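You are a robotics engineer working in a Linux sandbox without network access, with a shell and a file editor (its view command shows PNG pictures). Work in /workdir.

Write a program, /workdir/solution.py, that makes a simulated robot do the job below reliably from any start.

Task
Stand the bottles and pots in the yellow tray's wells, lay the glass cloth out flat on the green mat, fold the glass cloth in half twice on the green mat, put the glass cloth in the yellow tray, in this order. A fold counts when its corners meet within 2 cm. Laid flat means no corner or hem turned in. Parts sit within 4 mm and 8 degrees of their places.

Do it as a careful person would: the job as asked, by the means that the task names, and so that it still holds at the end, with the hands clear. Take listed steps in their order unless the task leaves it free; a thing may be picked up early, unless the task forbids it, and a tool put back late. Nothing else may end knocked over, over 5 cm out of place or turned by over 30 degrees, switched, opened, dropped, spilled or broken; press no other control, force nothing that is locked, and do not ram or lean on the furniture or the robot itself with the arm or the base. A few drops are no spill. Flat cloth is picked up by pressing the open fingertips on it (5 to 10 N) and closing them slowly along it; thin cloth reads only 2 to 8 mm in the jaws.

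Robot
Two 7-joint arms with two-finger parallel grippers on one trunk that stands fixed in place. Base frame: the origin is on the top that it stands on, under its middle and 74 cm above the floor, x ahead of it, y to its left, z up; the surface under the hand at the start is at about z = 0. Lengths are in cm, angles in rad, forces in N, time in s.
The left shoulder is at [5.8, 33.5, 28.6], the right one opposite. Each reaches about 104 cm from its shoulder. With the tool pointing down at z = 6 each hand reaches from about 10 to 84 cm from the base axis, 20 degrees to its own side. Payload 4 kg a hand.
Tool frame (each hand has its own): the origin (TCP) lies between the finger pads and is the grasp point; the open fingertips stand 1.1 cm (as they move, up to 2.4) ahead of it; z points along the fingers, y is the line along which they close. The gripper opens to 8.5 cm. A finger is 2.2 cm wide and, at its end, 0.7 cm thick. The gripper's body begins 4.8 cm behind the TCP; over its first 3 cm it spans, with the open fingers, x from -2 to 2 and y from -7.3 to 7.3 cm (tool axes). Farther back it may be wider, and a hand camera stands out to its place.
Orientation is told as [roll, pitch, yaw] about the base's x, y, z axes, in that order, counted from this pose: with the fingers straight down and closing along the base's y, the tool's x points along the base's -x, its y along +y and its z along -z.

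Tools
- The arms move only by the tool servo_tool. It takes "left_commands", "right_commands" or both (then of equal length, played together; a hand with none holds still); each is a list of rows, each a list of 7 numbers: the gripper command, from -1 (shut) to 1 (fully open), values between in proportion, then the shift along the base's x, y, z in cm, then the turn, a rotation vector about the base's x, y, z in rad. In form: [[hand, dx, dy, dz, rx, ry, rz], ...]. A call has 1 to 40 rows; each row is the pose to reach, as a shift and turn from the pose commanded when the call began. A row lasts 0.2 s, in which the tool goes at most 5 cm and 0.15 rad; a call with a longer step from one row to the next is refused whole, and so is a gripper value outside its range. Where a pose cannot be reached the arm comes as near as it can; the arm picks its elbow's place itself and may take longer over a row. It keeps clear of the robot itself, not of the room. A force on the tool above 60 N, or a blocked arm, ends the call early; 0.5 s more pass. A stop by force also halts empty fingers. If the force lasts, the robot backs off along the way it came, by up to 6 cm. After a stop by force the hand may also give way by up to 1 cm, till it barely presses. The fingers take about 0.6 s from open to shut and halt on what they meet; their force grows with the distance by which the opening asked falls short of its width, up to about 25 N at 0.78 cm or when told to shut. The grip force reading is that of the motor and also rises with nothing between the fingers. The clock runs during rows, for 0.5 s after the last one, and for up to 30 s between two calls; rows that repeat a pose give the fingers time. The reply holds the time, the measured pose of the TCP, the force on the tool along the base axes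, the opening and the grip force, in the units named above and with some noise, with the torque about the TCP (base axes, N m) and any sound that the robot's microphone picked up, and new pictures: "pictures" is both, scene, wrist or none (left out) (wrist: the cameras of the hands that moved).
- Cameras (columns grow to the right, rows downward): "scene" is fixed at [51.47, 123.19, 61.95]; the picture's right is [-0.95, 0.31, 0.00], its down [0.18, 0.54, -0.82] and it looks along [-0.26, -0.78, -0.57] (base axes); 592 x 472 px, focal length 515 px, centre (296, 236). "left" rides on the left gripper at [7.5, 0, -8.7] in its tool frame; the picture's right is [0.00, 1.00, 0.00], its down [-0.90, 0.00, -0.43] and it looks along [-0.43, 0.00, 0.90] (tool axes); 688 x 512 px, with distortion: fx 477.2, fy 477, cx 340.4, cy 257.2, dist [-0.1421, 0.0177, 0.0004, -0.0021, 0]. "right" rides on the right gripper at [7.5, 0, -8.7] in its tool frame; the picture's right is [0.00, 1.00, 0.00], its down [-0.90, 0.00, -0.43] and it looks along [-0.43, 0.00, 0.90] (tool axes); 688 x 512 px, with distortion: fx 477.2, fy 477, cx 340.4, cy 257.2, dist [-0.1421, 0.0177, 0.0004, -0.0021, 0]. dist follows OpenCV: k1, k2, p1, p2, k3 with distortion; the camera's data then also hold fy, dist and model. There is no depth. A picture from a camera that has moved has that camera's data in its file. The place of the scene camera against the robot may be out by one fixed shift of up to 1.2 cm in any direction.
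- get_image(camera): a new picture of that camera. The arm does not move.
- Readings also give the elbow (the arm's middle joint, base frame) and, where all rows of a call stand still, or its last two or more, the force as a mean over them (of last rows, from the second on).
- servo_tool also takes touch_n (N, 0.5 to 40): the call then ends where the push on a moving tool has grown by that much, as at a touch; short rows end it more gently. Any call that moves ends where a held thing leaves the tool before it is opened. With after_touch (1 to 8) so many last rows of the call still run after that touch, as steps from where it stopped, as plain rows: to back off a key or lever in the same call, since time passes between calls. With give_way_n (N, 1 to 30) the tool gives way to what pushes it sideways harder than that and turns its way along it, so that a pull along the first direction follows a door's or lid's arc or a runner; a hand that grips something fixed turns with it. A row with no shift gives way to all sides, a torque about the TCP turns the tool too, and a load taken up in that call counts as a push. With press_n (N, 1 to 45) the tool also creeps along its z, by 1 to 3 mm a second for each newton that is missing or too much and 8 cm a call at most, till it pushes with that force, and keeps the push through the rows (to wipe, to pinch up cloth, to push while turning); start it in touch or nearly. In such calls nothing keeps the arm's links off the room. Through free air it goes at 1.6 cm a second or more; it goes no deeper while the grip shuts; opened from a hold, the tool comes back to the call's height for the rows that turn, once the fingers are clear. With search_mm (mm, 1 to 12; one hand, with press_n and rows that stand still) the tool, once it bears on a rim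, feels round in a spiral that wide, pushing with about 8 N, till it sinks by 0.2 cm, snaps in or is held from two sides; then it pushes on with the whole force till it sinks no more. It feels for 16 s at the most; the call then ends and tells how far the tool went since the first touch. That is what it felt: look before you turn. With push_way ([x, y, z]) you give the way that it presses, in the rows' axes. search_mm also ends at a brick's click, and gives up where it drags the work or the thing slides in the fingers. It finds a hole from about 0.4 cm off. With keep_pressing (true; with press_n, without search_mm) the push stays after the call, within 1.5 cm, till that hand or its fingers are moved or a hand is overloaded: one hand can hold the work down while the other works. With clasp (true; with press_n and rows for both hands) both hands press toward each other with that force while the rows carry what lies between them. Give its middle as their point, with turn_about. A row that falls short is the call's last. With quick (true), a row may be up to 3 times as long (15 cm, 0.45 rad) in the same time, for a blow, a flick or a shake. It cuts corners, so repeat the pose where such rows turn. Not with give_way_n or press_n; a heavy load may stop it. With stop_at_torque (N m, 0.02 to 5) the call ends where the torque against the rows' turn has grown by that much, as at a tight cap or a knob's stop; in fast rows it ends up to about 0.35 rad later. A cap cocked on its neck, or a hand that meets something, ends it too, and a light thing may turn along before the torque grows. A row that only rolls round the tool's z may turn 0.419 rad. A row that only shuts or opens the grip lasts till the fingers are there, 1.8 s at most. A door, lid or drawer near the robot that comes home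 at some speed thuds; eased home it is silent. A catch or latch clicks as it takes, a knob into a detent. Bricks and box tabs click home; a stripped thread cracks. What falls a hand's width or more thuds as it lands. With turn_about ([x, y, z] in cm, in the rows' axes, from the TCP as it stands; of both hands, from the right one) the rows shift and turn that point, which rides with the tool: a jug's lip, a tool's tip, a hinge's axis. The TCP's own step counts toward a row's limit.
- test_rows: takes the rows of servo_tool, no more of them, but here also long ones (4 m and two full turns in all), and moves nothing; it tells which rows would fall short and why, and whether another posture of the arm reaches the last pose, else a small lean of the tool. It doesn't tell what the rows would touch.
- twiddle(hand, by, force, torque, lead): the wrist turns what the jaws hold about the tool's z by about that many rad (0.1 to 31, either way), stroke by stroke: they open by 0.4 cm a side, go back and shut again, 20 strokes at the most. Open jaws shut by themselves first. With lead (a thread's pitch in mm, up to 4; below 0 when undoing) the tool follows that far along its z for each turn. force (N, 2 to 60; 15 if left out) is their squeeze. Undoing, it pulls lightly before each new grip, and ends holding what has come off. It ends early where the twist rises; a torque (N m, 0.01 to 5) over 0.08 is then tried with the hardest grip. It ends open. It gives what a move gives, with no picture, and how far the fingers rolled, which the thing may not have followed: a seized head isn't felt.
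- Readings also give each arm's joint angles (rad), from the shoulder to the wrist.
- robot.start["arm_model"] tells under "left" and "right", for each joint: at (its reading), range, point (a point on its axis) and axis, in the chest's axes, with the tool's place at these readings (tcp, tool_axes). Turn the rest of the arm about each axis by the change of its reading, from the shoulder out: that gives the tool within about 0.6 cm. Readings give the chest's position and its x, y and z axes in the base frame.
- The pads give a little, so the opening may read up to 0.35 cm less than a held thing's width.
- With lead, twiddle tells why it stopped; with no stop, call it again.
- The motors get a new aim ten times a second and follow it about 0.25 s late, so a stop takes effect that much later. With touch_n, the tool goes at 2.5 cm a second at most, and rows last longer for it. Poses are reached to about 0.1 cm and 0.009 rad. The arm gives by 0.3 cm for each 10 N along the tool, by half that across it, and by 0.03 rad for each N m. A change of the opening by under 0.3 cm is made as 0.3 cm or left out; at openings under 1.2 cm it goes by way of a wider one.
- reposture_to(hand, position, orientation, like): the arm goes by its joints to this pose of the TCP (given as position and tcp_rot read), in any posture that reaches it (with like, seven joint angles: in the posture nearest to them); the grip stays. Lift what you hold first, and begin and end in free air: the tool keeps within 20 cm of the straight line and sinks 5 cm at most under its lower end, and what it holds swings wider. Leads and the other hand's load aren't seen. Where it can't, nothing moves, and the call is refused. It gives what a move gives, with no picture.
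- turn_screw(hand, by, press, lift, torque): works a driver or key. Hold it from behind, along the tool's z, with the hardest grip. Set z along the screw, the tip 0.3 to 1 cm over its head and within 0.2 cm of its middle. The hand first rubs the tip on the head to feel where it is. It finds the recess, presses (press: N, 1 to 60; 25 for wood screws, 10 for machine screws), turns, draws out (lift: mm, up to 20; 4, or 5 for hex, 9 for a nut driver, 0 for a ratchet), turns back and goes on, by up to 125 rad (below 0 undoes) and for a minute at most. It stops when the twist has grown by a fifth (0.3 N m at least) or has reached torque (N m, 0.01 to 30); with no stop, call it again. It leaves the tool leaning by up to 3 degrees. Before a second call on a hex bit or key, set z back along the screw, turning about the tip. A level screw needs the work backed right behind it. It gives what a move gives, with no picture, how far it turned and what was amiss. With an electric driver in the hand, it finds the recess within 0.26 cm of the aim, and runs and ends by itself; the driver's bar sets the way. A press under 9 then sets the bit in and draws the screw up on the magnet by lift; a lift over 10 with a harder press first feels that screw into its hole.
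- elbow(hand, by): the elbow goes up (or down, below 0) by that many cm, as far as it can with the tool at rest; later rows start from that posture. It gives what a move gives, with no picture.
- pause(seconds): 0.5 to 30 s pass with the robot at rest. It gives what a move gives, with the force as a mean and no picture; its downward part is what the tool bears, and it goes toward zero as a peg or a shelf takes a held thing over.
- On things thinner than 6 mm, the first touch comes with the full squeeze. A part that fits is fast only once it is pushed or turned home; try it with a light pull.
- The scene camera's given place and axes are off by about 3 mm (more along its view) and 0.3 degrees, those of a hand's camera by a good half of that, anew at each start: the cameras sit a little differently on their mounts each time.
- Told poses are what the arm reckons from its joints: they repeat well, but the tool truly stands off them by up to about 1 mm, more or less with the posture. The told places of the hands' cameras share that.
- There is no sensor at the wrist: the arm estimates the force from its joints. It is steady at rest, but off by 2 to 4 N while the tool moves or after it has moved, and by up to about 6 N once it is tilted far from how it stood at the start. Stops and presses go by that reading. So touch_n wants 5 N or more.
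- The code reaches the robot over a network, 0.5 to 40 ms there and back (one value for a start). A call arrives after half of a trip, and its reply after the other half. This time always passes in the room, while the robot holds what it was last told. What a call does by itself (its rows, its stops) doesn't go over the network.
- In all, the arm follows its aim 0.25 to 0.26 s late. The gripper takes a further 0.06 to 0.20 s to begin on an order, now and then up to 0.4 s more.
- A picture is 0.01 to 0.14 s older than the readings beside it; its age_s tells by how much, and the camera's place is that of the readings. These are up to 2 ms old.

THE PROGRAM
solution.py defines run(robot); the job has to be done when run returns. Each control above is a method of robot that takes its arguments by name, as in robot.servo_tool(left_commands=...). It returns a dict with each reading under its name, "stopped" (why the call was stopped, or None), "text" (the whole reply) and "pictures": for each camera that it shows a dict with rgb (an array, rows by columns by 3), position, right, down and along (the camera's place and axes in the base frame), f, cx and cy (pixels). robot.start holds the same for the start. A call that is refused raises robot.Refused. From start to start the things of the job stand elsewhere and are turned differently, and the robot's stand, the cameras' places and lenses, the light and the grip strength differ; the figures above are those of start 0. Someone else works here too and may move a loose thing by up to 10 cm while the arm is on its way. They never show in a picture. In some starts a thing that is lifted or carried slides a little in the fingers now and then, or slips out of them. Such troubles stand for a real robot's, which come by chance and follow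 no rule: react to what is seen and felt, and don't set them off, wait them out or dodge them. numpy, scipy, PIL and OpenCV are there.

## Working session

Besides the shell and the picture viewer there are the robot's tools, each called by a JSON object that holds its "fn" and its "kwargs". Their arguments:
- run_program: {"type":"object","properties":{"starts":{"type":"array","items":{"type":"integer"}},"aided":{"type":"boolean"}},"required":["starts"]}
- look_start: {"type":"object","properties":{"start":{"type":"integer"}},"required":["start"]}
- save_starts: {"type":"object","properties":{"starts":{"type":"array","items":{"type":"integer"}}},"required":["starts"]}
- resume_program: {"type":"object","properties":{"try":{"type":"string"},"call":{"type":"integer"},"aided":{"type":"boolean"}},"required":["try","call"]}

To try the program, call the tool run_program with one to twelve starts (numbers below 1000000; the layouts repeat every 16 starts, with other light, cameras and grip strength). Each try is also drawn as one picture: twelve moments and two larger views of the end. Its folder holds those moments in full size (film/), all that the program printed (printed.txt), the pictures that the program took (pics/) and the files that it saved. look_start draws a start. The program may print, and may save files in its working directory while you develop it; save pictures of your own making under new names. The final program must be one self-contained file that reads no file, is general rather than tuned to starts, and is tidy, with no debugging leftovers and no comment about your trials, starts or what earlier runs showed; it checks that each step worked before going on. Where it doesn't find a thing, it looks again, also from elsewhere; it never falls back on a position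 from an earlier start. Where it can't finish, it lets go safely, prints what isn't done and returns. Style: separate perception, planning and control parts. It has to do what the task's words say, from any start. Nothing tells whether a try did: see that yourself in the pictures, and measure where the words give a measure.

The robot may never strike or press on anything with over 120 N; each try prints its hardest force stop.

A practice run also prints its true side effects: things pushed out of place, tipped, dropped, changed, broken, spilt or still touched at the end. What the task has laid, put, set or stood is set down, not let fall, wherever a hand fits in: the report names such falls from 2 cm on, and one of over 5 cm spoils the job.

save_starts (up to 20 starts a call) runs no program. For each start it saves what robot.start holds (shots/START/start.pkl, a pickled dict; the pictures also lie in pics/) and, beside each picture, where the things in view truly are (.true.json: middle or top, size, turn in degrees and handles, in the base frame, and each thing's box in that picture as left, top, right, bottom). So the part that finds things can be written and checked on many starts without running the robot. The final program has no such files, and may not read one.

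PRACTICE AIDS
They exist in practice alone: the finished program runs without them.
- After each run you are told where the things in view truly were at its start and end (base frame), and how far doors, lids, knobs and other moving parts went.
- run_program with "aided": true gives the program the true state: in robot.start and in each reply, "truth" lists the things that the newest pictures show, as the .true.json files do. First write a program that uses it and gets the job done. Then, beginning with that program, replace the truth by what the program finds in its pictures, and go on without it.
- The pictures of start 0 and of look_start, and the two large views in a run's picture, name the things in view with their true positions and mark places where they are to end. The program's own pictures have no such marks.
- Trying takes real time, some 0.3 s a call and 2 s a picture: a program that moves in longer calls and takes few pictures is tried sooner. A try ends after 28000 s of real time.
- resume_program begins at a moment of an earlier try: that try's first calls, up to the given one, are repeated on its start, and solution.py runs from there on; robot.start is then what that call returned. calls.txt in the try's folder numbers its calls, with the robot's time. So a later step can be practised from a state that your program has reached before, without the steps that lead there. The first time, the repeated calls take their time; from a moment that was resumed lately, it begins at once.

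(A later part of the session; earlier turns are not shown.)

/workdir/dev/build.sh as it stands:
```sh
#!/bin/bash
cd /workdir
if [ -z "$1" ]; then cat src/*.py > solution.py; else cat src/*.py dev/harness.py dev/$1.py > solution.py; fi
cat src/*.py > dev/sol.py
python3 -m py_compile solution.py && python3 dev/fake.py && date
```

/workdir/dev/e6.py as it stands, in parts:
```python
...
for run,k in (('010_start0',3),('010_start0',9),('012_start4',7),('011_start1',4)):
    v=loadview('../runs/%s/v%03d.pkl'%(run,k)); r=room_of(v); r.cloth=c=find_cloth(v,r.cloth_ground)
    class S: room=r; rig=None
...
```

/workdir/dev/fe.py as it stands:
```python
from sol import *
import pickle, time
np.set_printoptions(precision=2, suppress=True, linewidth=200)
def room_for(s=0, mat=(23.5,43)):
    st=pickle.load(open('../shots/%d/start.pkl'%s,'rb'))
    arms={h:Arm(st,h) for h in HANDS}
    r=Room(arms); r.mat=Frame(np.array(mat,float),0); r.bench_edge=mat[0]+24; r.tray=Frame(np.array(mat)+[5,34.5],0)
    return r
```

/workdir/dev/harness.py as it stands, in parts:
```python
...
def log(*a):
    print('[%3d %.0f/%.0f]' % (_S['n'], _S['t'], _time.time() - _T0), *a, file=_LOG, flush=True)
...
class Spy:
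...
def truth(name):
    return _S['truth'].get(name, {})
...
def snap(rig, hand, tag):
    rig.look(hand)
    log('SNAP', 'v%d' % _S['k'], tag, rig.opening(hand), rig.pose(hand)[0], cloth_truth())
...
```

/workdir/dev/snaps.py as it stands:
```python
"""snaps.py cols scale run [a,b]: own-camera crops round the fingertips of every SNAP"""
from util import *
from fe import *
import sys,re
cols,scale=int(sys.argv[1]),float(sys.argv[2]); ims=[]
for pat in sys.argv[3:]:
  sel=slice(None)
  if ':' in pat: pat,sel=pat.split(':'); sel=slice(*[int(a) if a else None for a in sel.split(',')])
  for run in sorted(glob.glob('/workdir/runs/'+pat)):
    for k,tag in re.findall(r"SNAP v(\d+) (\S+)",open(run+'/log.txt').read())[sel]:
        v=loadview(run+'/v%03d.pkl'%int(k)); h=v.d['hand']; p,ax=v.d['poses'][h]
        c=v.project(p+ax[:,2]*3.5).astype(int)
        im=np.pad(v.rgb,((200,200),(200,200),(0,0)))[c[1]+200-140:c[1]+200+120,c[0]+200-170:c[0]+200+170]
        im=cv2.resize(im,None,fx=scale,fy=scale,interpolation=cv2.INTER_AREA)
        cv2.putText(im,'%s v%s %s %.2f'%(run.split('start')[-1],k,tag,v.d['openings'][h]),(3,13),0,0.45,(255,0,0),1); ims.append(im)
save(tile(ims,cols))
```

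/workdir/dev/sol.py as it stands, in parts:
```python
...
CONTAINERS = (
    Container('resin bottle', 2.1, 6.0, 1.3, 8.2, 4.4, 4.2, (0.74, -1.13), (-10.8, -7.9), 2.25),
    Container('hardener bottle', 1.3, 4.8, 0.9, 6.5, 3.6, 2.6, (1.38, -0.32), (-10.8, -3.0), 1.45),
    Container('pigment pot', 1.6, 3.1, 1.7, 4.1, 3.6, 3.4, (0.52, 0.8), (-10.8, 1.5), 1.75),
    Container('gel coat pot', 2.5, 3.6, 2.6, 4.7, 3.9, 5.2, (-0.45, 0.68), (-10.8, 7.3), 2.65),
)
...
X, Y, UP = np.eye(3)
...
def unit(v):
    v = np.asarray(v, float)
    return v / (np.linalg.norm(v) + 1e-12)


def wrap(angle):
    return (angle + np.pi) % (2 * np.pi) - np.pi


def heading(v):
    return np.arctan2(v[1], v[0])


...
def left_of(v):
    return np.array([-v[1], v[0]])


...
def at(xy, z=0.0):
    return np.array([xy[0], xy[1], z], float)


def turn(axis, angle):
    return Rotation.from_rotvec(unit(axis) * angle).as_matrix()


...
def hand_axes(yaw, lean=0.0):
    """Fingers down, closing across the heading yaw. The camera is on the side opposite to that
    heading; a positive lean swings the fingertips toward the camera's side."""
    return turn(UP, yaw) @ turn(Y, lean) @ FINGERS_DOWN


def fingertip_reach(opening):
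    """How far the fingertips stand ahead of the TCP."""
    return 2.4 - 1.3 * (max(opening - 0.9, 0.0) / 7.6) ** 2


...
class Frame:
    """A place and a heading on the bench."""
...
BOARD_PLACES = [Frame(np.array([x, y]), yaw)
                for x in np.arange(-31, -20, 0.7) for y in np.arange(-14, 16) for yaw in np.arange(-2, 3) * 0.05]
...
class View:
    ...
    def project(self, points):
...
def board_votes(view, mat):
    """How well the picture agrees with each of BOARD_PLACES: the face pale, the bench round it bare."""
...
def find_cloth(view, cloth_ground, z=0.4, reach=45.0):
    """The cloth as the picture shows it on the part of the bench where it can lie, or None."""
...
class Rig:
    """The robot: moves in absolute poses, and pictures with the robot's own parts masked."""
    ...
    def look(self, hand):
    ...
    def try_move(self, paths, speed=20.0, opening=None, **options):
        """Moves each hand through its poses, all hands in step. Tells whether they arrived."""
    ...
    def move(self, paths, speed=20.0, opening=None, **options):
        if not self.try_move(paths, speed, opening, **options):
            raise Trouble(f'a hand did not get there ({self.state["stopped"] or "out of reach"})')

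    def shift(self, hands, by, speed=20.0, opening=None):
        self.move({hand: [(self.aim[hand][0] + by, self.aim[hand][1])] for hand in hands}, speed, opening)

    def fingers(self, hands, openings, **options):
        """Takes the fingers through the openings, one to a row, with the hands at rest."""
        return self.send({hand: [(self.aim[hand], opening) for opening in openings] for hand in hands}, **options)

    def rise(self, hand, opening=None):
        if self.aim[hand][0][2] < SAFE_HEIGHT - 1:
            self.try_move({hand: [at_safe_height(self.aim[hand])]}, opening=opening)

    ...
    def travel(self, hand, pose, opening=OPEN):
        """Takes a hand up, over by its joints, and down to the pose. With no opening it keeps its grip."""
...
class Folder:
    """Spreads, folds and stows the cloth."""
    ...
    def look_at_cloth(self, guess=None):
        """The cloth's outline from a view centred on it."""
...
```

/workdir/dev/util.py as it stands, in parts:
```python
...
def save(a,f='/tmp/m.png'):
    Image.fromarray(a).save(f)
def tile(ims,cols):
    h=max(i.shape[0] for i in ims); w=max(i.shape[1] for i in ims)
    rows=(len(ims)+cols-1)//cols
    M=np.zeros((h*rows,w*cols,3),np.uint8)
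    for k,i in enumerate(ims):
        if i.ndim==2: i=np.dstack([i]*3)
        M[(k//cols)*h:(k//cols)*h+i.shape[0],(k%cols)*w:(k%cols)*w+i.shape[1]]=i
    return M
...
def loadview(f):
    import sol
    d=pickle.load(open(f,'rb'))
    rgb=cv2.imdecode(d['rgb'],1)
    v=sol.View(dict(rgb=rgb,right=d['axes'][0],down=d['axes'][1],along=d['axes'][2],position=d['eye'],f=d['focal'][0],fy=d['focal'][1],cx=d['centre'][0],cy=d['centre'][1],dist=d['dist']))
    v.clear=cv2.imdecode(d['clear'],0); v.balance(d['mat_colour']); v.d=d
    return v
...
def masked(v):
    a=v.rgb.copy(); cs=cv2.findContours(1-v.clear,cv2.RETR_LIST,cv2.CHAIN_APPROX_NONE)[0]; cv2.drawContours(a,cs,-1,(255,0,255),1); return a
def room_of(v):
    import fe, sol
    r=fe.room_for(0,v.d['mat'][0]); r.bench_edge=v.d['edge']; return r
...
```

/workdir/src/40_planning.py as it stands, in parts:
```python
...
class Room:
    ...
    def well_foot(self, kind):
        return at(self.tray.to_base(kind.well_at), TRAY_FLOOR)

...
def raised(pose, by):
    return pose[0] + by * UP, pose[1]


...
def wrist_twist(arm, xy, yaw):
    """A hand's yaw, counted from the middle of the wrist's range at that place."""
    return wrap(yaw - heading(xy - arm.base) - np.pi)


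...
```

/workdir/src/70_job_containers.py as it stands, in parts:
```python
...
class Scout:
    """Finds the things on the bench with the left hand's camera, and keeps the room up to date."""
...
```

View /tmp/m.png

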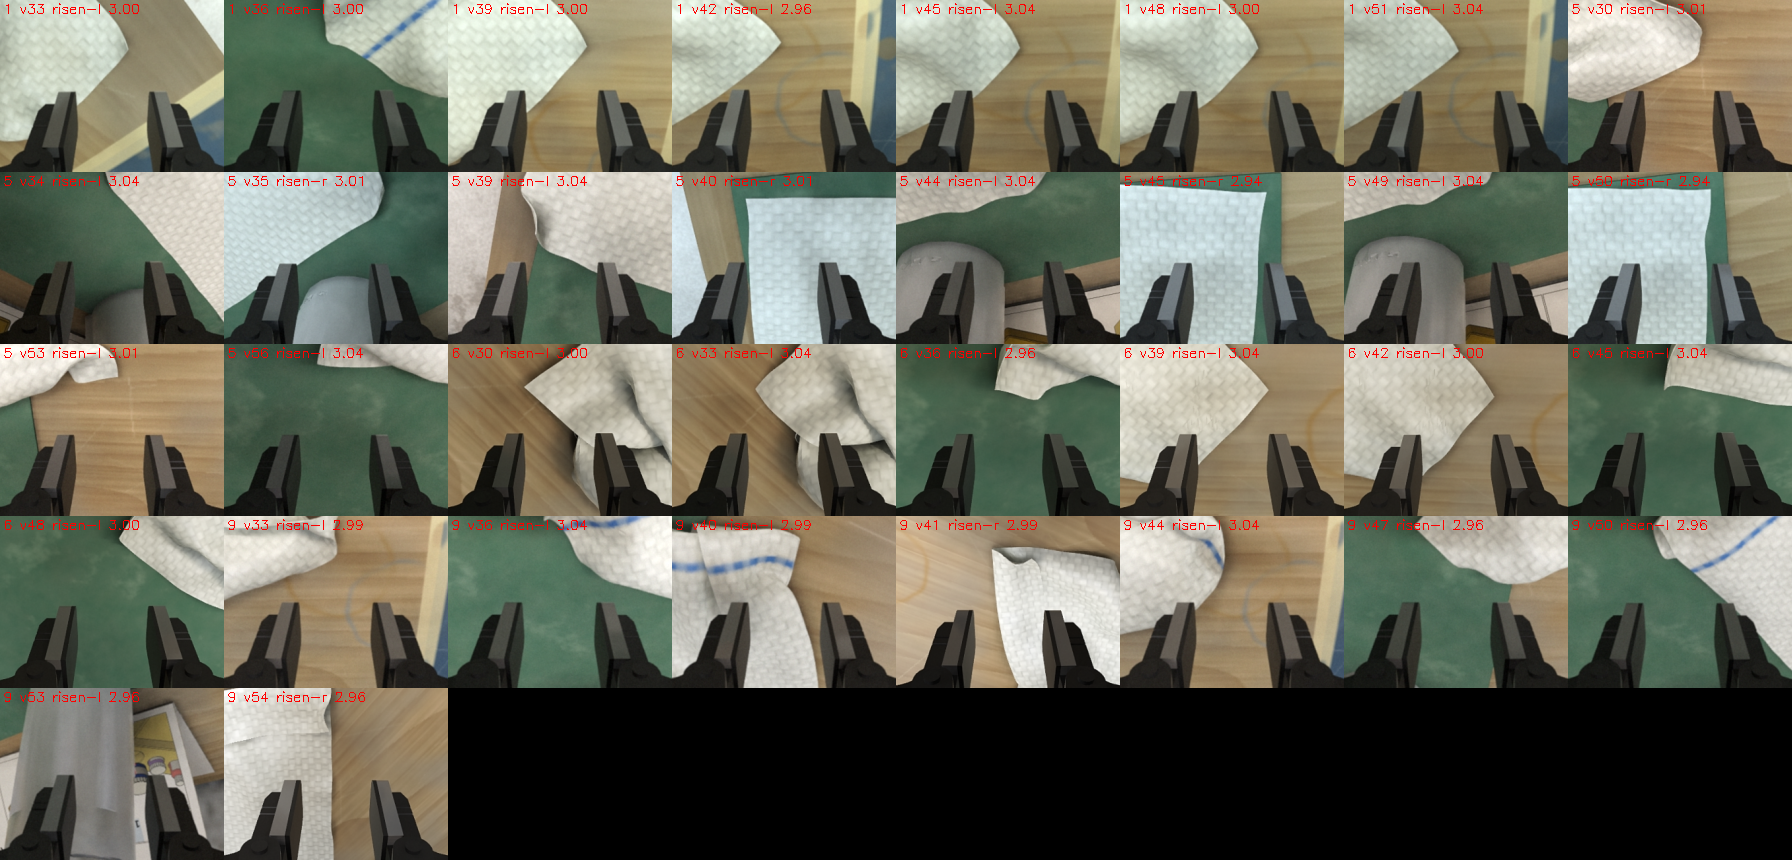

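```bash
cd /workdir; grep -n "" runs/014_start5/calls.txt | sed -n '157,161p'; grep mount_error runs/014_start5/log.txt | cut -c1-140
cat >> dev/harness.py <<'E'
def resumed(robot, mat, mount=(0, 0, 0)):
    spy = Spy(robot); scout = Scout(Rig(spy)); room = scout.room
    room.mat = Frame(np.array(mat, float), 0); room.bench_edge = mat[0] + 24; room.tray = Frame(np.array(mat) + [5, 34.5], 0)
    room.board_votes[[i for i, p in enumerate(BOARD_PLACES) if abs(p.origin[0] + 26.1) < .3 and p.origin[1] == 2 and p.yaw == 0][0]] = 1
    scout.packed = set(CONTAINERS)
    for k in CONTAINERS: room.standing[k] = room.well_foot(k)
    scout.rig.mount_error['left'] = np.array(mount, float)
    log('BEGUN')
    return scout
E
cat > dev/t_pin2.py <<'E'
def ppose(spot, yaw, opening, roll=0.0):
    axes = hand_axes(yaw) @ turn(X, roll)
    return spot - fingertip_reach(opening) * axes[:, 2], axes
def trial(folder, i, j, share, depth, opening, along_hem, force, roll=0.0):
    rig, room = folder.rig, folder.room
    c = np.array(truth('glass cloth')['own_corners'])[:, :2]
    p = c[i] + share * (c[j] - c[i]); hem = unit(c[j] - c[i]); inward = left_of(hem) * np.sign(left_of(hem) @ (c.mean(0) - p))
    spot = at(p + depth * inward, 0.3)
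    closing = hem if along_hem else inward
    yaw = min((heading(closing) + s * np.pi / 2 for s in (1, -1)), key=lambda y: abs(wrist_twist(rig.arms['left'], p, y)))
    roll = roll * np.sign(hand_axes(yaw)[:2, 1] @ -inward)
    log('NOTE trial', share, depth, opening, along_hem, force, roll)
    pose = ppose(spot, yaw, opening, roll)
    if abs(wrap(heading(rig.aim['left'][1][:, 0]) - heading(pose[1][:, 0]))) > 1 or rig.aim['left'][0][2] > 15: rig.travel('left', raised(pose, 4), opening)
    else: rig.move({'left': [raised(pose, 4)]}, opening=opening)
    rig.move({'left': [raised(pose, 0.5)]}, speed=10)
    rig.fingers(['left'], [opening] * 3 + list(np.linspace(opening, 0, 8)[1:]) + [0], press_n=force, push_way=[0, 0, -1])
    rig.try_move({'left': [(rig.aim['left'][0] + at(2 * inward, 5), pose[1])]}, speed=10)
    snap(rig, 'left', 'd%.1f-o%.0f-%s-f%d-r%.2f' % (depth, opening, 'R' if along_hem else 'E', force, abs(roll)))
    rig.try_move({'left': [ppose(spot + 0.7 * UP, yaw, 0)]}, speed=10)
    rig.fingers(['left'], [0, 1, 2, 3, 4])
    rig.shift(['left'], 5 * UP, speed=15)
    snap(rig, 'left', 'risen')

def run(robot):
    try:
        scout = resumed(robot, (23.5, 38)); folder = Folder(scout); rig = scout.rig
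        rig.look('left')
        for args in ((2, 3, 0.15, 1.0, 3, 0, 7), (2, 3, 0.3, 1.3, 4, 0, 7), (2, 3, 0.45, 2.0, 5, 0, 7), (2, 3, 0.15, 1.0, 4, 0, 7, 0.05), (2, 3, 0.3, 2.6, 4, 0, 7),
                     (1, 2, 0.7, 1.3, 4, 0, 10), (1, 2, 0.5, 2.2, 3, 0, 7), (1, 2, 0.3, 3.0, 4, 0, 7),
                     (0, 1, 0.5, 1.2, 4, 1, 7), (0, 1, 0.7, 1.2, 3, 1, 7), (0, 1, 0.4, 0.8, 2, 1, 7), (0, 1, 0.6, 1.2, 4, 1, 4)):
            try:
                trial(folder, *args)
            except Trouble as e:
                log('TROUBLE', e); scout.rig.fingers(['left'], [8.5]); scout.rig.rise('left')
        folder.look_at_cloth(np.array([29., 35]))
    except Exception:
        log(_tb.format_exc())
E
dev/build.sh t_pin2
```

```text
157:157 312.1 s reposture_to
158:158 313.3 s servo_tool
159:159 313.3 s get_image
160:160 316.6 s servo_tool
161:161 320.7 s reposture_to
[ 17 37/63] mount_error_from (F([28.19 72.54] -0.003)) -> ([ 0.1   0.13 -0.45], F([28.45 72.53] -0.005)) 
undefined: []
unknown attrs: ['STEP', 'yaw']
unused: ['begin', 'fold_across', 'fold_forward', 'is_flat', 'plan_spreading', 'stow']
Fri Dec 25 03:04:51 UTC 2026
```

{"fn": "resume_program", "kwargs": {"try": "014_start5", "call": 159, "aided": true}}

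```text
start 5: the program ran to its end; ended at 508 s after 122 calls; force stops 0; side effects: none; picture: runs/015_start5/film.png
truly, at the start (base frame, cm): resin bottle middle [16.9, 12.1, 4.1], turned 111.0 degrees; hardener bottle middle [8.8, 62.7, 3.3], turned -131.0 degrees; pigment pot middle [7.8, 10.8, 2.1], turned -74.0 degrees; gel coat pot middle [6.8, 78.8, 2.4], turned 139.0 degrees; glass cloth middle [30.2, 3.5, 1.7], its own corners [[26.4, 1.2, 2.8], [26.2, 9.3, 1.5], [26.7, 8.5, 1.8], [39.9, -8.0, 0.1]], 28% lying open; green mat top [23.5, 38.0, 0.3], turned -90.0 degrees; yellow tray top [32.1, 72.5, 0.4], turned -90.0 degrees; shackle pack middle [28.5, -20.0, 0.8], turned 5.0 degrees; yellow tray middle [28.5, 72.5, 1.2], turned 90.0 degrees; brown mailer right inner wall middle [32.0, -31.6, 0.2], turned to 0.0 degrees (shut 90.0, open 0.0)
truly, at the end (base frame, cm): resin bottle middle [17.6, 65.0, 4.5], turned -115.0 degrees; hardener bottle middle [17.7, 69.9, 3.7], turned -116.0 degrees; pigment pot middle [17.7, 74.4, 2.5], turned 24.0 degrees; gel coat pot middle [17.7, 80.1, 2.8], turned 124.0 degrees; glass cloth middle [35.1, 27.4, 0.5], its own corners [[25.2, 45.5, 1.1], [45.2, 40.5, 0.9], [48.2, 9.9, 0.1], [18.0, 16.1, 0.1]], 88% lying open; green mat top [23.5, 38.0, 0.3], turned -90.0 degrees; yellow tray top [32.1, 72.6, 0.4], turned -91.0 degrees; brown mailer right inner wall middle [32.0, -31.6, 0.2], turned to 0.0 degrees (shut 90.0, open 0.0); shackle pack middle [28.5, -20.0, 0.8], turned 5.0 degrees; brown mailer right wall top middle [32.0, -35.0, 0.2], turned to 0.0 degrees (shut 90.0, open 0.0); brown mailer right front ear middle [40.4, -39.6, 0.2], turned to -0.0 degrees (shut 90.0, open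 0.0); brown mailer right outer wall middle [32.0, -38.5, 0.2], turned to -0.0 degrees (shut 90.0, open 0.0); brown mailer right back ear middle [23.6, -39.6, 0.2], turned to 0.0 degrees (shut 90.0, open 0.0); brown mailer front wall middle [40.5, -51.0, 0.2], turned to 0.0 degrees (shut 90.0, open 0.0); brown mailer middle [32.0, -51.0, 0.2], turned 90.0 degrees; brown mailer right lid wing middle [15.0, -40.5, 0.2], turned to 0.0 degrees (shut 90.0, open 0.0)
truly, parts that move: brown mailer right inner wall turns from 90 (shut) to 0 (open) degrees: 0 at the start, 0 to 0 on the way, 0 at the end; brown mailer right wall top turns from 90 (shut) to 0 (open) degrees: 0 at the start, 0 to 0 on the way, 0 at the end; brown mailer right front ear turns from 90 (shut) to 0 (open) degrees: -0 at the start, -0 to -0 on the way, -0 at the end; brown mailer right outer wall turns from 90 (shut) to 0 (open) degrees: -0 at the start, -0 to -0 on the way, -0 at the end; brown mailer right back ear turns from 90 (shut) to 0 (open) degrees: 0 at the start, 0 to 0 on the way, 0 at the end; brown mailer front wall turns from 90 (shut) to 0 (open) degrees: 0 at the start, 0 to 0 on the way, 0 at the end; brown mailer right lid wing turns from 90 (shut) to 0 (open) degrees: 0 at the start, 0 to 0 on the way, 0 at the end
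```

```bash
cd /workdir/dev; grep -h "STOP\|  \. \|TROUBLE" ../runs/015_start5/log.txt | cut -c1-150; grep SNAP ../runs/015_start5/log.txt | grep risen | sed 's/.*\] (/(/' | cut -c1-100; python3 snaps.py 8 0.66 015_start5
```

```text
[ 24 356/352]   . servo_tool stopped in row 3 (left hand): the held thing left the tool; the commanded pose is now the measu stopped in row 3 (left ha
(0.98, [[16.6, 51.2, 1.6], [46.7, 46.4, 2.0], [42.5, 17.1, 1.1], [13.2, 21.3, 0.4]])
(0.97, [[17.2, 50.0, 1.7], [47.1, 45.1, 1.8], [42.2, 14.9, 0.1], [13.3, 20.3, 0.4]])
(0.98, [[17.1, 48.3, 1.8], [46.9, 43.4, 1.8], [42.3, 13.1, 0.7], [13.3, 18.6, 0.4]])
(0.97, [[17.9, 46.9, 1.4], [47.7, 41.0, 1.9], [42.3, 11.3, 0.1], [14.0, 16.8, 0.2]])
(0.96, [[18.7, 45.0, 1.5], [48.2, 38.2, 1.8], [41.1, 8.6, 0.1], [13.5, 15.4, 0.1]])
(0.95, [[20.0, 44.0, 1.4], [50.0, 37.3, 1.2], [45.1, 10.6, 0.1], [14.9, 14.3, 0.1]])
(0.96, [[21.7, 43.8, 1.5], [50.8, 37.6, -2.1], [46.0, 9.9, 0.1], [15.8, 14.4, 0.1]])
(0.92, [[24.4, 44.5, 1.5], [49.9, 36.5, -5.4], [46.6, 8.0, 0.1], [17.2, 15.2, 0.1]])
(0.91, [[25.7, 44.8, 1.3], [50.4, 38.4, -3.5], [47.2, 8.2, 0.1], [17.3, 15.7, 0.1]])
(0.89, [[24.3, 45.3, 1.3], [44.8, 40.2, 0.5], [48.2, 9.7, 0.1], [17.8, 15.6, 0.1]])
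(0.89, [[24.9, 45.5, 1.1], [44.8, 40.2, 0.5], [48.2, 9.7, 0.1], [17.9, 15.8, 0.1]])
(0.88, [[25.2, 45.5, 1.1], [45.2, 40.5, 0.9], [48.2, 9.9, 0.1], [18.0, 16.1, 0.1]])
```

View /tmp/m.png

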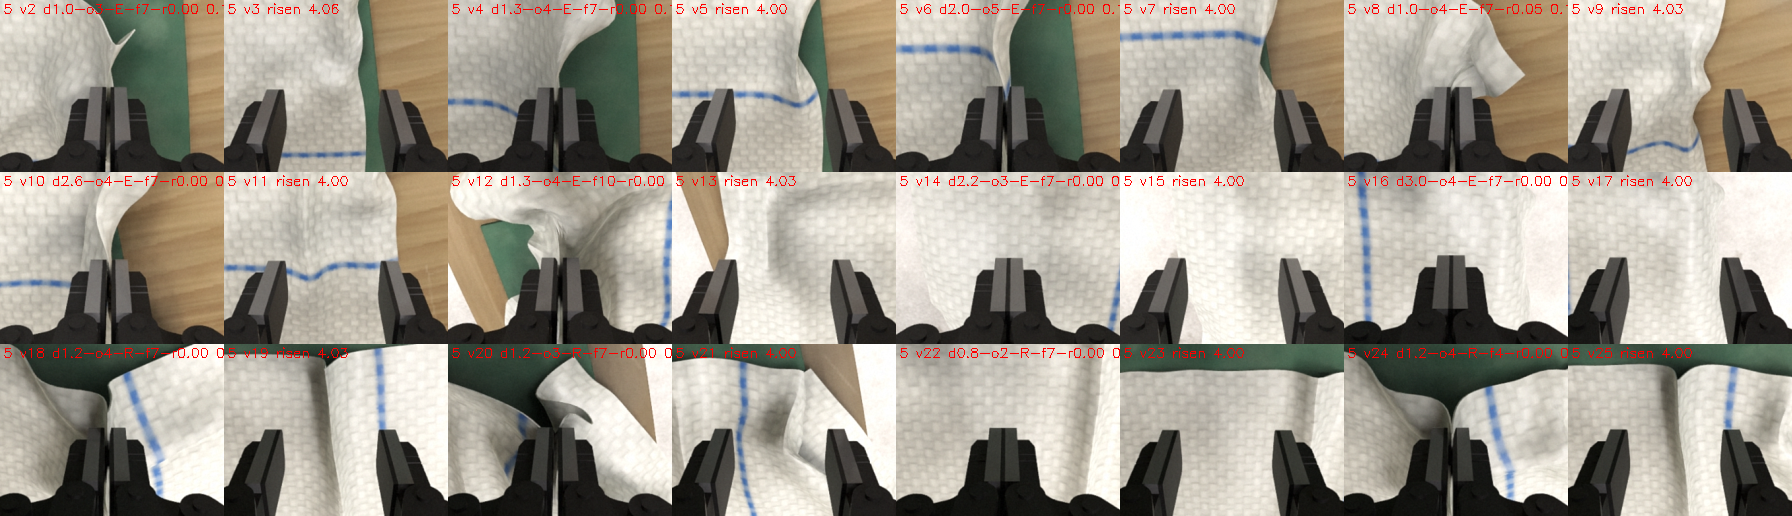

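```bash
cd /workdir/dev; grep SNAP ../runs/015_start5/log.txt | grep -v risen | cut -d' ' -f1-12 | sed 's/.*SNAP//' | cut -c1-60; python3 - <<'E'
from util import *
ims=[loadview('../runs/015_start5/v%03d.pkl'%k).rgb[60:460,100:580] for k in (4,5,6,7,10,11,18,19)]
save(tile(ims,4))
E
```

```text
 v2 d1.0-o3-E-f7-r0.00 0.16 [39.01 21.49  7.5
 v4 d1.3-o4-E-f7-r0.00 0.19 [34.16 21.62  7.58] (0.91,
 v6 d2.0-o5-E-f7-r0.00 0.19 [29.75 20.81  6.45] (0.9,
 v8 d1.0-o4-E-f7-r0.05 0.19 [38.43 16.83  7.25] (0.91,
 v10 d2.6-o4-E-f7-r0.00 0.19 [34.75 17.44  7.33] (0.87,
 v12 d1.3-o4-E-f10-r0.00 0.19 [40.02 18.29  7.43] (0.88,
 v14 d2.2-o3-E-f7-r0.00 0.0 [43.45 24.64  7.52] (0.96,
 v16 d3.0-o4-E-f7-r0.00 0.0 [44.39 30.14  7.15] (0.92,
 v18 d1.2-o4-R-f7-r0.00 0.19 [36.2  37.47  7.55]
 v20 d1.2-o3-R-f7-r0.00 0.19 [42.16 37.25  7.59] (0.86,
 v22 d0.8-o2-R-f7-r0.00 0.0 [31.78 40.48  7.65] (0.89, [[24.
 v24 d1.2-o4-R-f4-r0.00 0.19 [36.09 39.2   7.68] (0.85,
```

View /tmp/m.png

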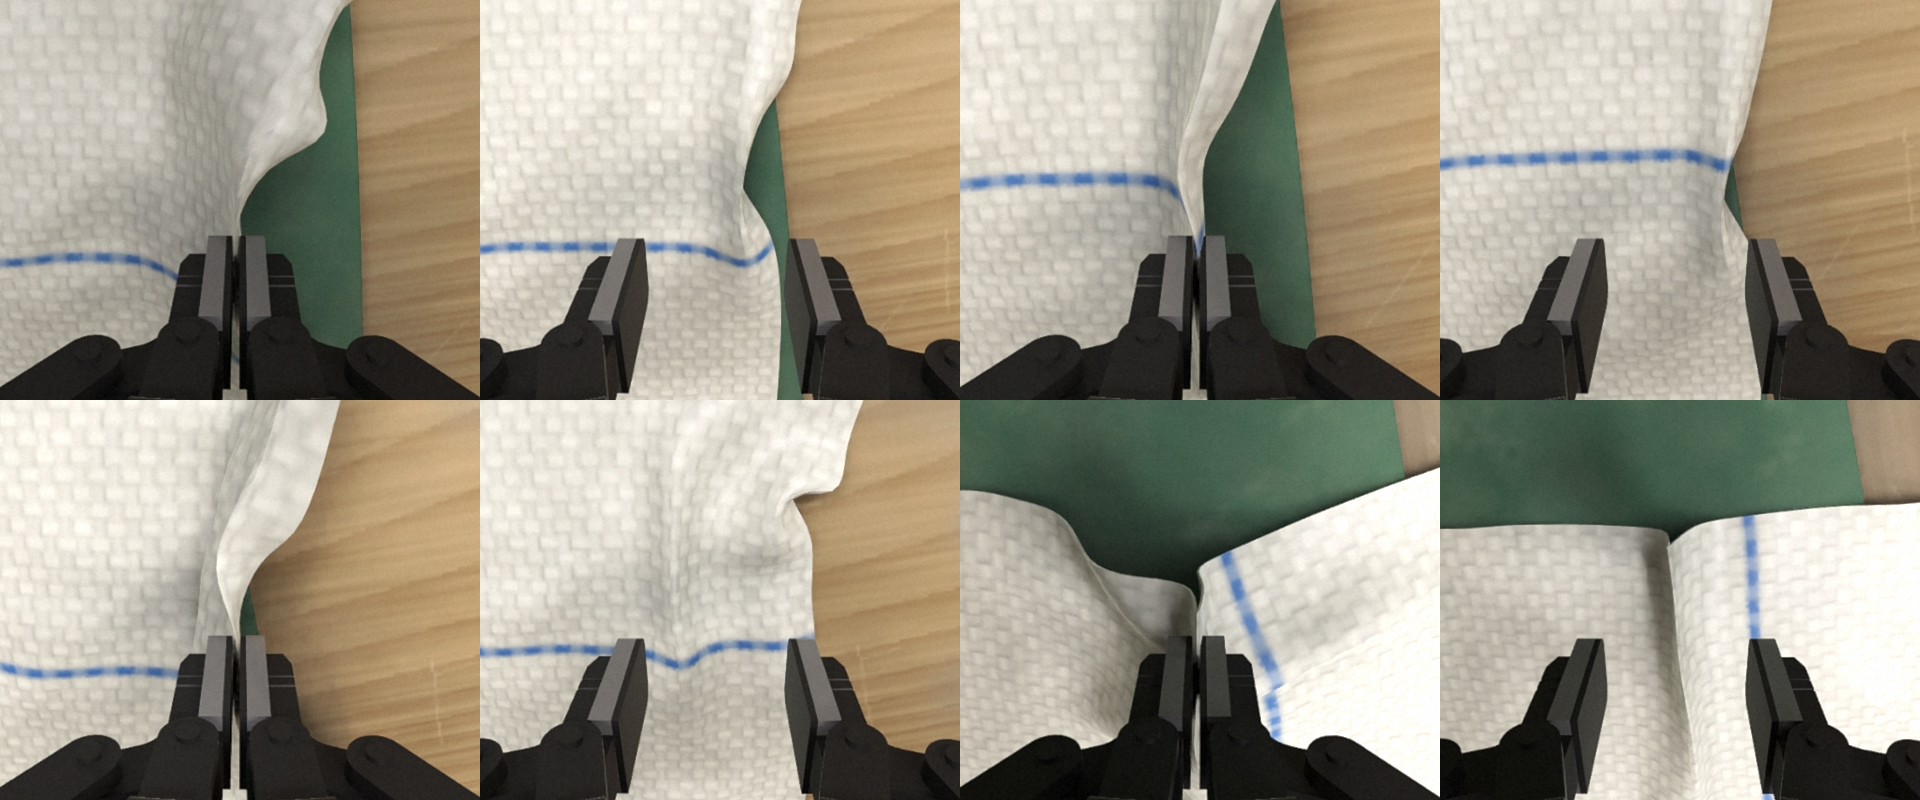

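```bash
cd /workdir/dev; grep -h "out of reach" ../runs/014_start[04]/log.txt | cut -c1-300; python3 - <<'E'
from util import *
from fe import *
ims=[]
for run,k in (('014_start6',47),('014_start9',39),('014_start9',52),('014_start3',9),('014_start3',12),('014_start3',28),('014_start3',29),('014_start3',30)):
    v=loadview('../runs/%s/v%03d.pkl'%(run,k)); r=room_of(v); im=masked(v)
    if k in (47,39,52):
        c=find_cloth(v,r.cloth_ground,reach=12)
        if c is not None:
            for p in v.project(np.c_[c.points,np.full(len(c.points),.4)]): cv2.circle(im,tuple(int(a) for a in p),1,(255,0,0),-1)
    cv2.putText(im,'%s %d n%d'%(run,k,v.d['n']),(5,20),0,0.7,(255,0,0),2)
    ims.append(cv2.resize(im,None,fx=.66,fy=.66,interpolation=cv2.INTER_AREA))
save(tile(ims,4))
E
```

```text
[204 388/603]   . servo_tool None right hand out of reach, approached as far as the arm can: row 3 (row 3: the arm would meet the other arm; short by 0.0 cm and 0.105 rad) [30.21, 32.19, 9.77] [18.69, 23.68, 19.98]
[232 452/745]   . servo_tool None right hand out of reach, approached as far as the arm can: row 3 (row 3: the arm would meet the other arm; short by 0.0 cm and 0.209 rad) [17.99, 22.2, 10.5] [18.17, 7.97, 20.07]
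[218 481/1016]   . servo_tool None right hand out of reach, approached as far as the arm can: row 5 (row 5: the arm would meet the other arm; short by 0.0 cm and 0.297 rad) [15.37, 51.51, 10.56] [14.42, 25.64, 20.01]
```

View /tmp/m.png

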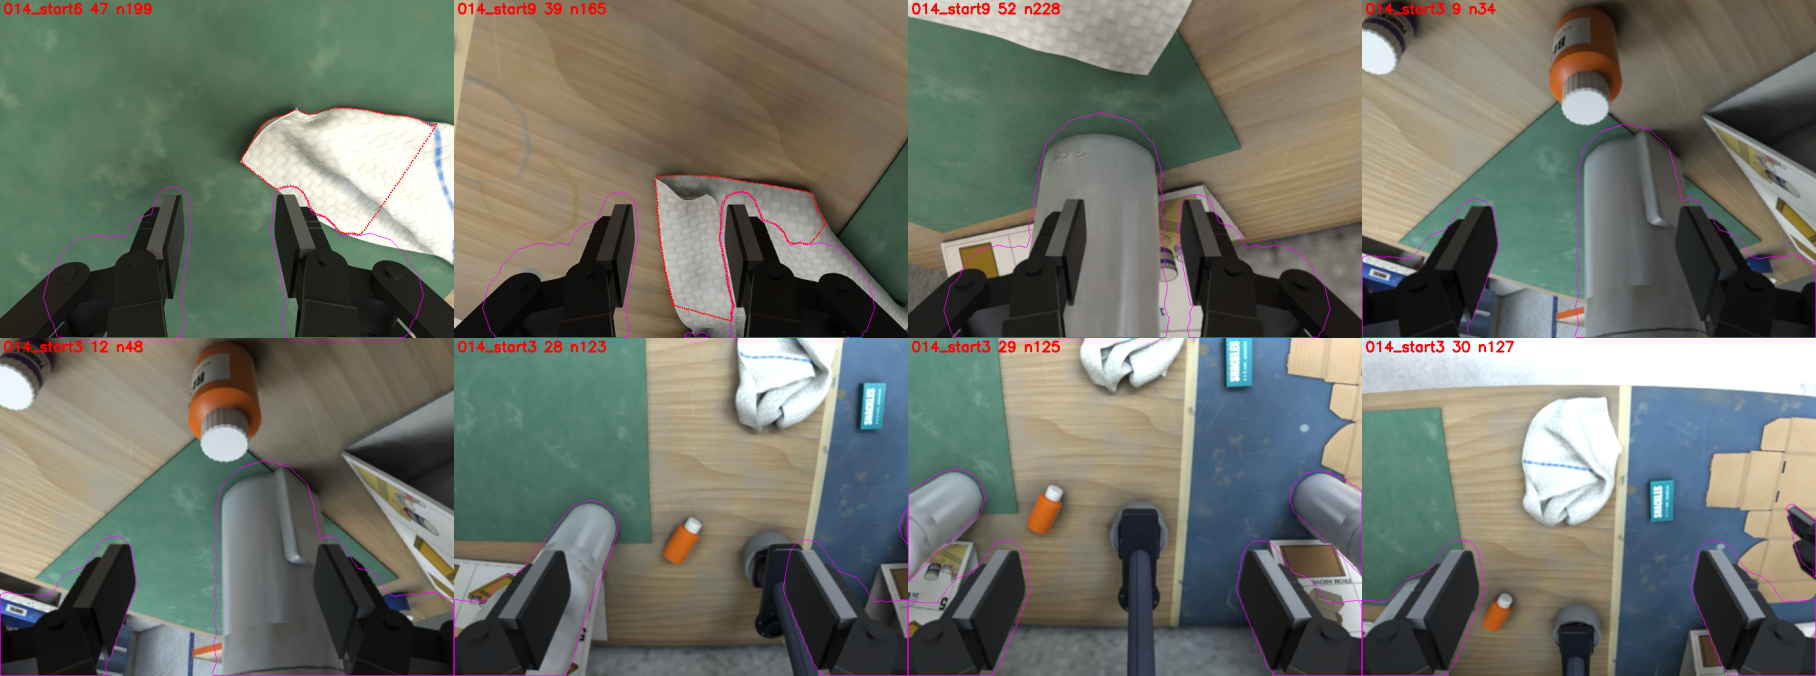

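```bash
cd /workdir; wc -l src/* dev/*; cat src/10_head.py src/20_geometry.py
```

```text
    69 src/10_head.py
   114 src/20_geometry.py
   298 src/30_perception.py
    90 src/35_cloth_perception.py
   300 src/40_planning.py
   218 src/50_cloth_planning.py
   139 src/60_control.py
   212 src/70_job_containers.py
   120 src/80_job_cloth.py
   145 dev/base0.py
     5 dev/build.sh
   125 dev/cloth0.py
    24 dev/e1.py
    39 dev/e2.py
    33 dev/e3.py
    17 dev/e4.py
    16 dev/e5.py
    14 dev/e6.py
    26 dev/ev_stand.py
    16 dev/fake.py
     8 dev/fe.py
   113 dev/harness.py
    70 dev/kin0.py
    16 dev/lg.py
    14 dev/mont.py
    18 dev/show.py
    16 dev/snaps.py
  1560 dev/sol.py
    28 dev/t_all1.py
    22 dev/t_bottles.py
    54 dev/t_lay1.py
    46 dev/t_pin1.py
    38 dev/t_pin2.py
    48 dev/util.py
    51 dev/view0.py
    46 dev/x0.py
  4168 total
"""Packs the hull repair kit.

The bottles and pots go into the yellow tray's wells; the glass cloth is spread on the green mat,
folded in half twice and laid in the tray.

Parts: the kit's measures, geometry, perception, planning, control, and the job that joins them.
Lengths are in cm, angles in rad, places in the robot's base frame. A pose is (position, axes).
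"""
from collections import namedtuple
from dataclasses import dataclass
from itertools import product

import cv2
import numpy as np
from scipy.ndimage import gaussian_filter1d
from scipy.optimize import least_squares
from scipy.spatial.distance import cdist
from scipy.spatial.transform import Rotation

# ======================================================================================
# The kit and the hands
# ======================================================================================

HANDS = ('left', 'right')
OPEN = 8.5
CAMERA_MOUNT = np.array([7.5, 0.0, -8.7])
CAMERA_PITCH = np.arctan2(0.43, 0.903)

MAT_SIDE = 41.6
MAT_TOP = 0.3
CLOTH_SIDE = 30.0

# The instruction board leans back behind the mat.
BOARD_WIDTH, BOARD_HEIGHT, BOARD_SLOPE = 42.0, 26.5, 0.94

# The tray's own x runs from its wells toward its recess.
TRAY_SIZE = np.array([28.8, 21.6])
TRAY_TOP = 2.4
TRAY_FLOOR = 0.4
RECESS_AT = np.array([3.6, 0.0])
RECESS_SIDE = 19.6


@dataclass(frozen=True)
class Container:
    name: str
    radius: float        # of the body
    shoulder: float      # height at which the body ends
    cap_radius: float
    height: float
    grip_height: float   # where the pads take it
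    grip_width: float
    hue: tuple           # log(red / green) and log(blue / green) of the body, less those of white
    well_at: tuple       # in the tray's own frame
    well_radius: float


CONTAINERS = (
    Container('resin bottle', 2.1, 6.0, 1.3, 8.2, 4.4, 4.2, (0.74, -1.13), (-10.8, -7.9), 2.25),
    Container('hardener bottle', 1.3, 4.8, 0.9, 6.5, 3.6, 2.6, (1.38, -0.32), (-10.8, -3.0), 1.45),
    Container('pigment pot', 1.6, 3.1, 1.7, 4.1, 3.6, 3.4, (0.52, 0.8), (-10.8, 1.5), 1.75),
    Container('gel coat pot', 2.5, 3.6, 2.6, 4.7, 3.9, 5.2, (-0.45, 0.68), (-10.8, 7.3), 2.65),
)


class Trouble(Exception):
    """A step did not work out; the caller looks again and tries anew."""


# ======================================================================================
# Geometry
# ======================================================================================

X, Y, UP = np.eye(3)
FINGERS_DOWN = np.diag([-1.0, 1.0, -1.0])


def norm(v):
    return np.linalg.norm(v, axis=-1)


def unit(v):
    v = np.asarray(v, float)
    return v / (np.linalg.norm(v) + 1e-12)


def wrap(angle):
    return (angle + np.pi) % (2 * np.pi) - np.pi


def heading(v):
    return np.arctan2(v[1], v[0])


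def direction(angle):
    return np.array([np.cos(angle), np.sin(angle)])


def left_of(v):
    return np.array([-v[1], v[0]])


def cross2(a, b):
    return a[..., 0] * b[..., 1] - a[..., 1] * b[..., 0]


def at(xy, z=0.0):
    return np.array([xy[0], xy[1], z], float)


def turn(axis, angle):
    return Rotation.from_rotvec(unit(axis) * angle).as_matrix()


def turn_between(start, end):
    return Rotation.from_matrix(end @ start.T).as_rotvec()


def nearest_rotation(matrix):
    u, _, vt = np.linalg.svd(matrix)
    return u @ vt


def hand_axes(yaw, lean=0.0):
    """Fingers down, closing across the heading yaw. The camera is on the side opposite to that
    heading; a positive lean swings the fingertips toward the camera's side."""
    return turn(UP, yaw) @ turn(Y, lean) @ FINGERS_DOWN


def fingertip_reach(opening):
    """How far the fingertips stand ahead of the TCP."""
    return 2.4 - 1.3 * (max(opening - 0.9, 0.0) / 7.6) ** 2


def camera_over(xy, height, yaw, slant):
    """The tool's pose from which its camera sees xy in mid picture, slant away from the vertical."""
    axes = hand_axes(yaw, CAMERA_PITCH - slant)
    eye = at(xy - direction(yaw) * height * np.tan(slant), height)
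    return eye - axes @ CAMERA_MOUNT, axes


@dataclass
class Frame:
    """A place and a heading on the bench."""
    origin: np.ndarray
    yaw: float

    @property
    def axes(self):
        return np.array([direction(self.yaw), left_of(direction(self.yaw))])

    def to_base(self, local):
        return self.origin + np.asarray(local, float) @ self.axes

    def to_local(self, xy):
        return (np.asarray(xy, float)[..., :2] - self.origin) @ self.axes.T


def box_distance(local, half):
    """Signed distance from a box with the given half sizes."""
    d = np.abs(local) - half
    return norm(np.maximum(d, 0)) + np.minimum(d.max(-1), 0)


def segment_distance(points, a, b):
    a, b = np.asarray(a, float), np.asarray(b, float)
    t = np.clip((points - a) @ (b - a) / ((b - a) @ (b - a) + 1e-12), 0, 1)
    return norm(points - a - t[..., None] * (b - a))


def fit_line(points):
    """A point on the best line, its direction from first to last point, and the worst misfit."""
    centre = points.mean(0)
    along = np.linalg.svd(points - centre, full_matrices=False)[2][0]
    if along @ (points[-1] - points[0]) < 0:
        along = -along
    return centre, along, np.abs(cross2(points - centre, along)).max()


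def lines_meet(p, d, q, e):
    return p + d * cross2(q - p, e) / (cross2(d, e) + 1e-9)
```

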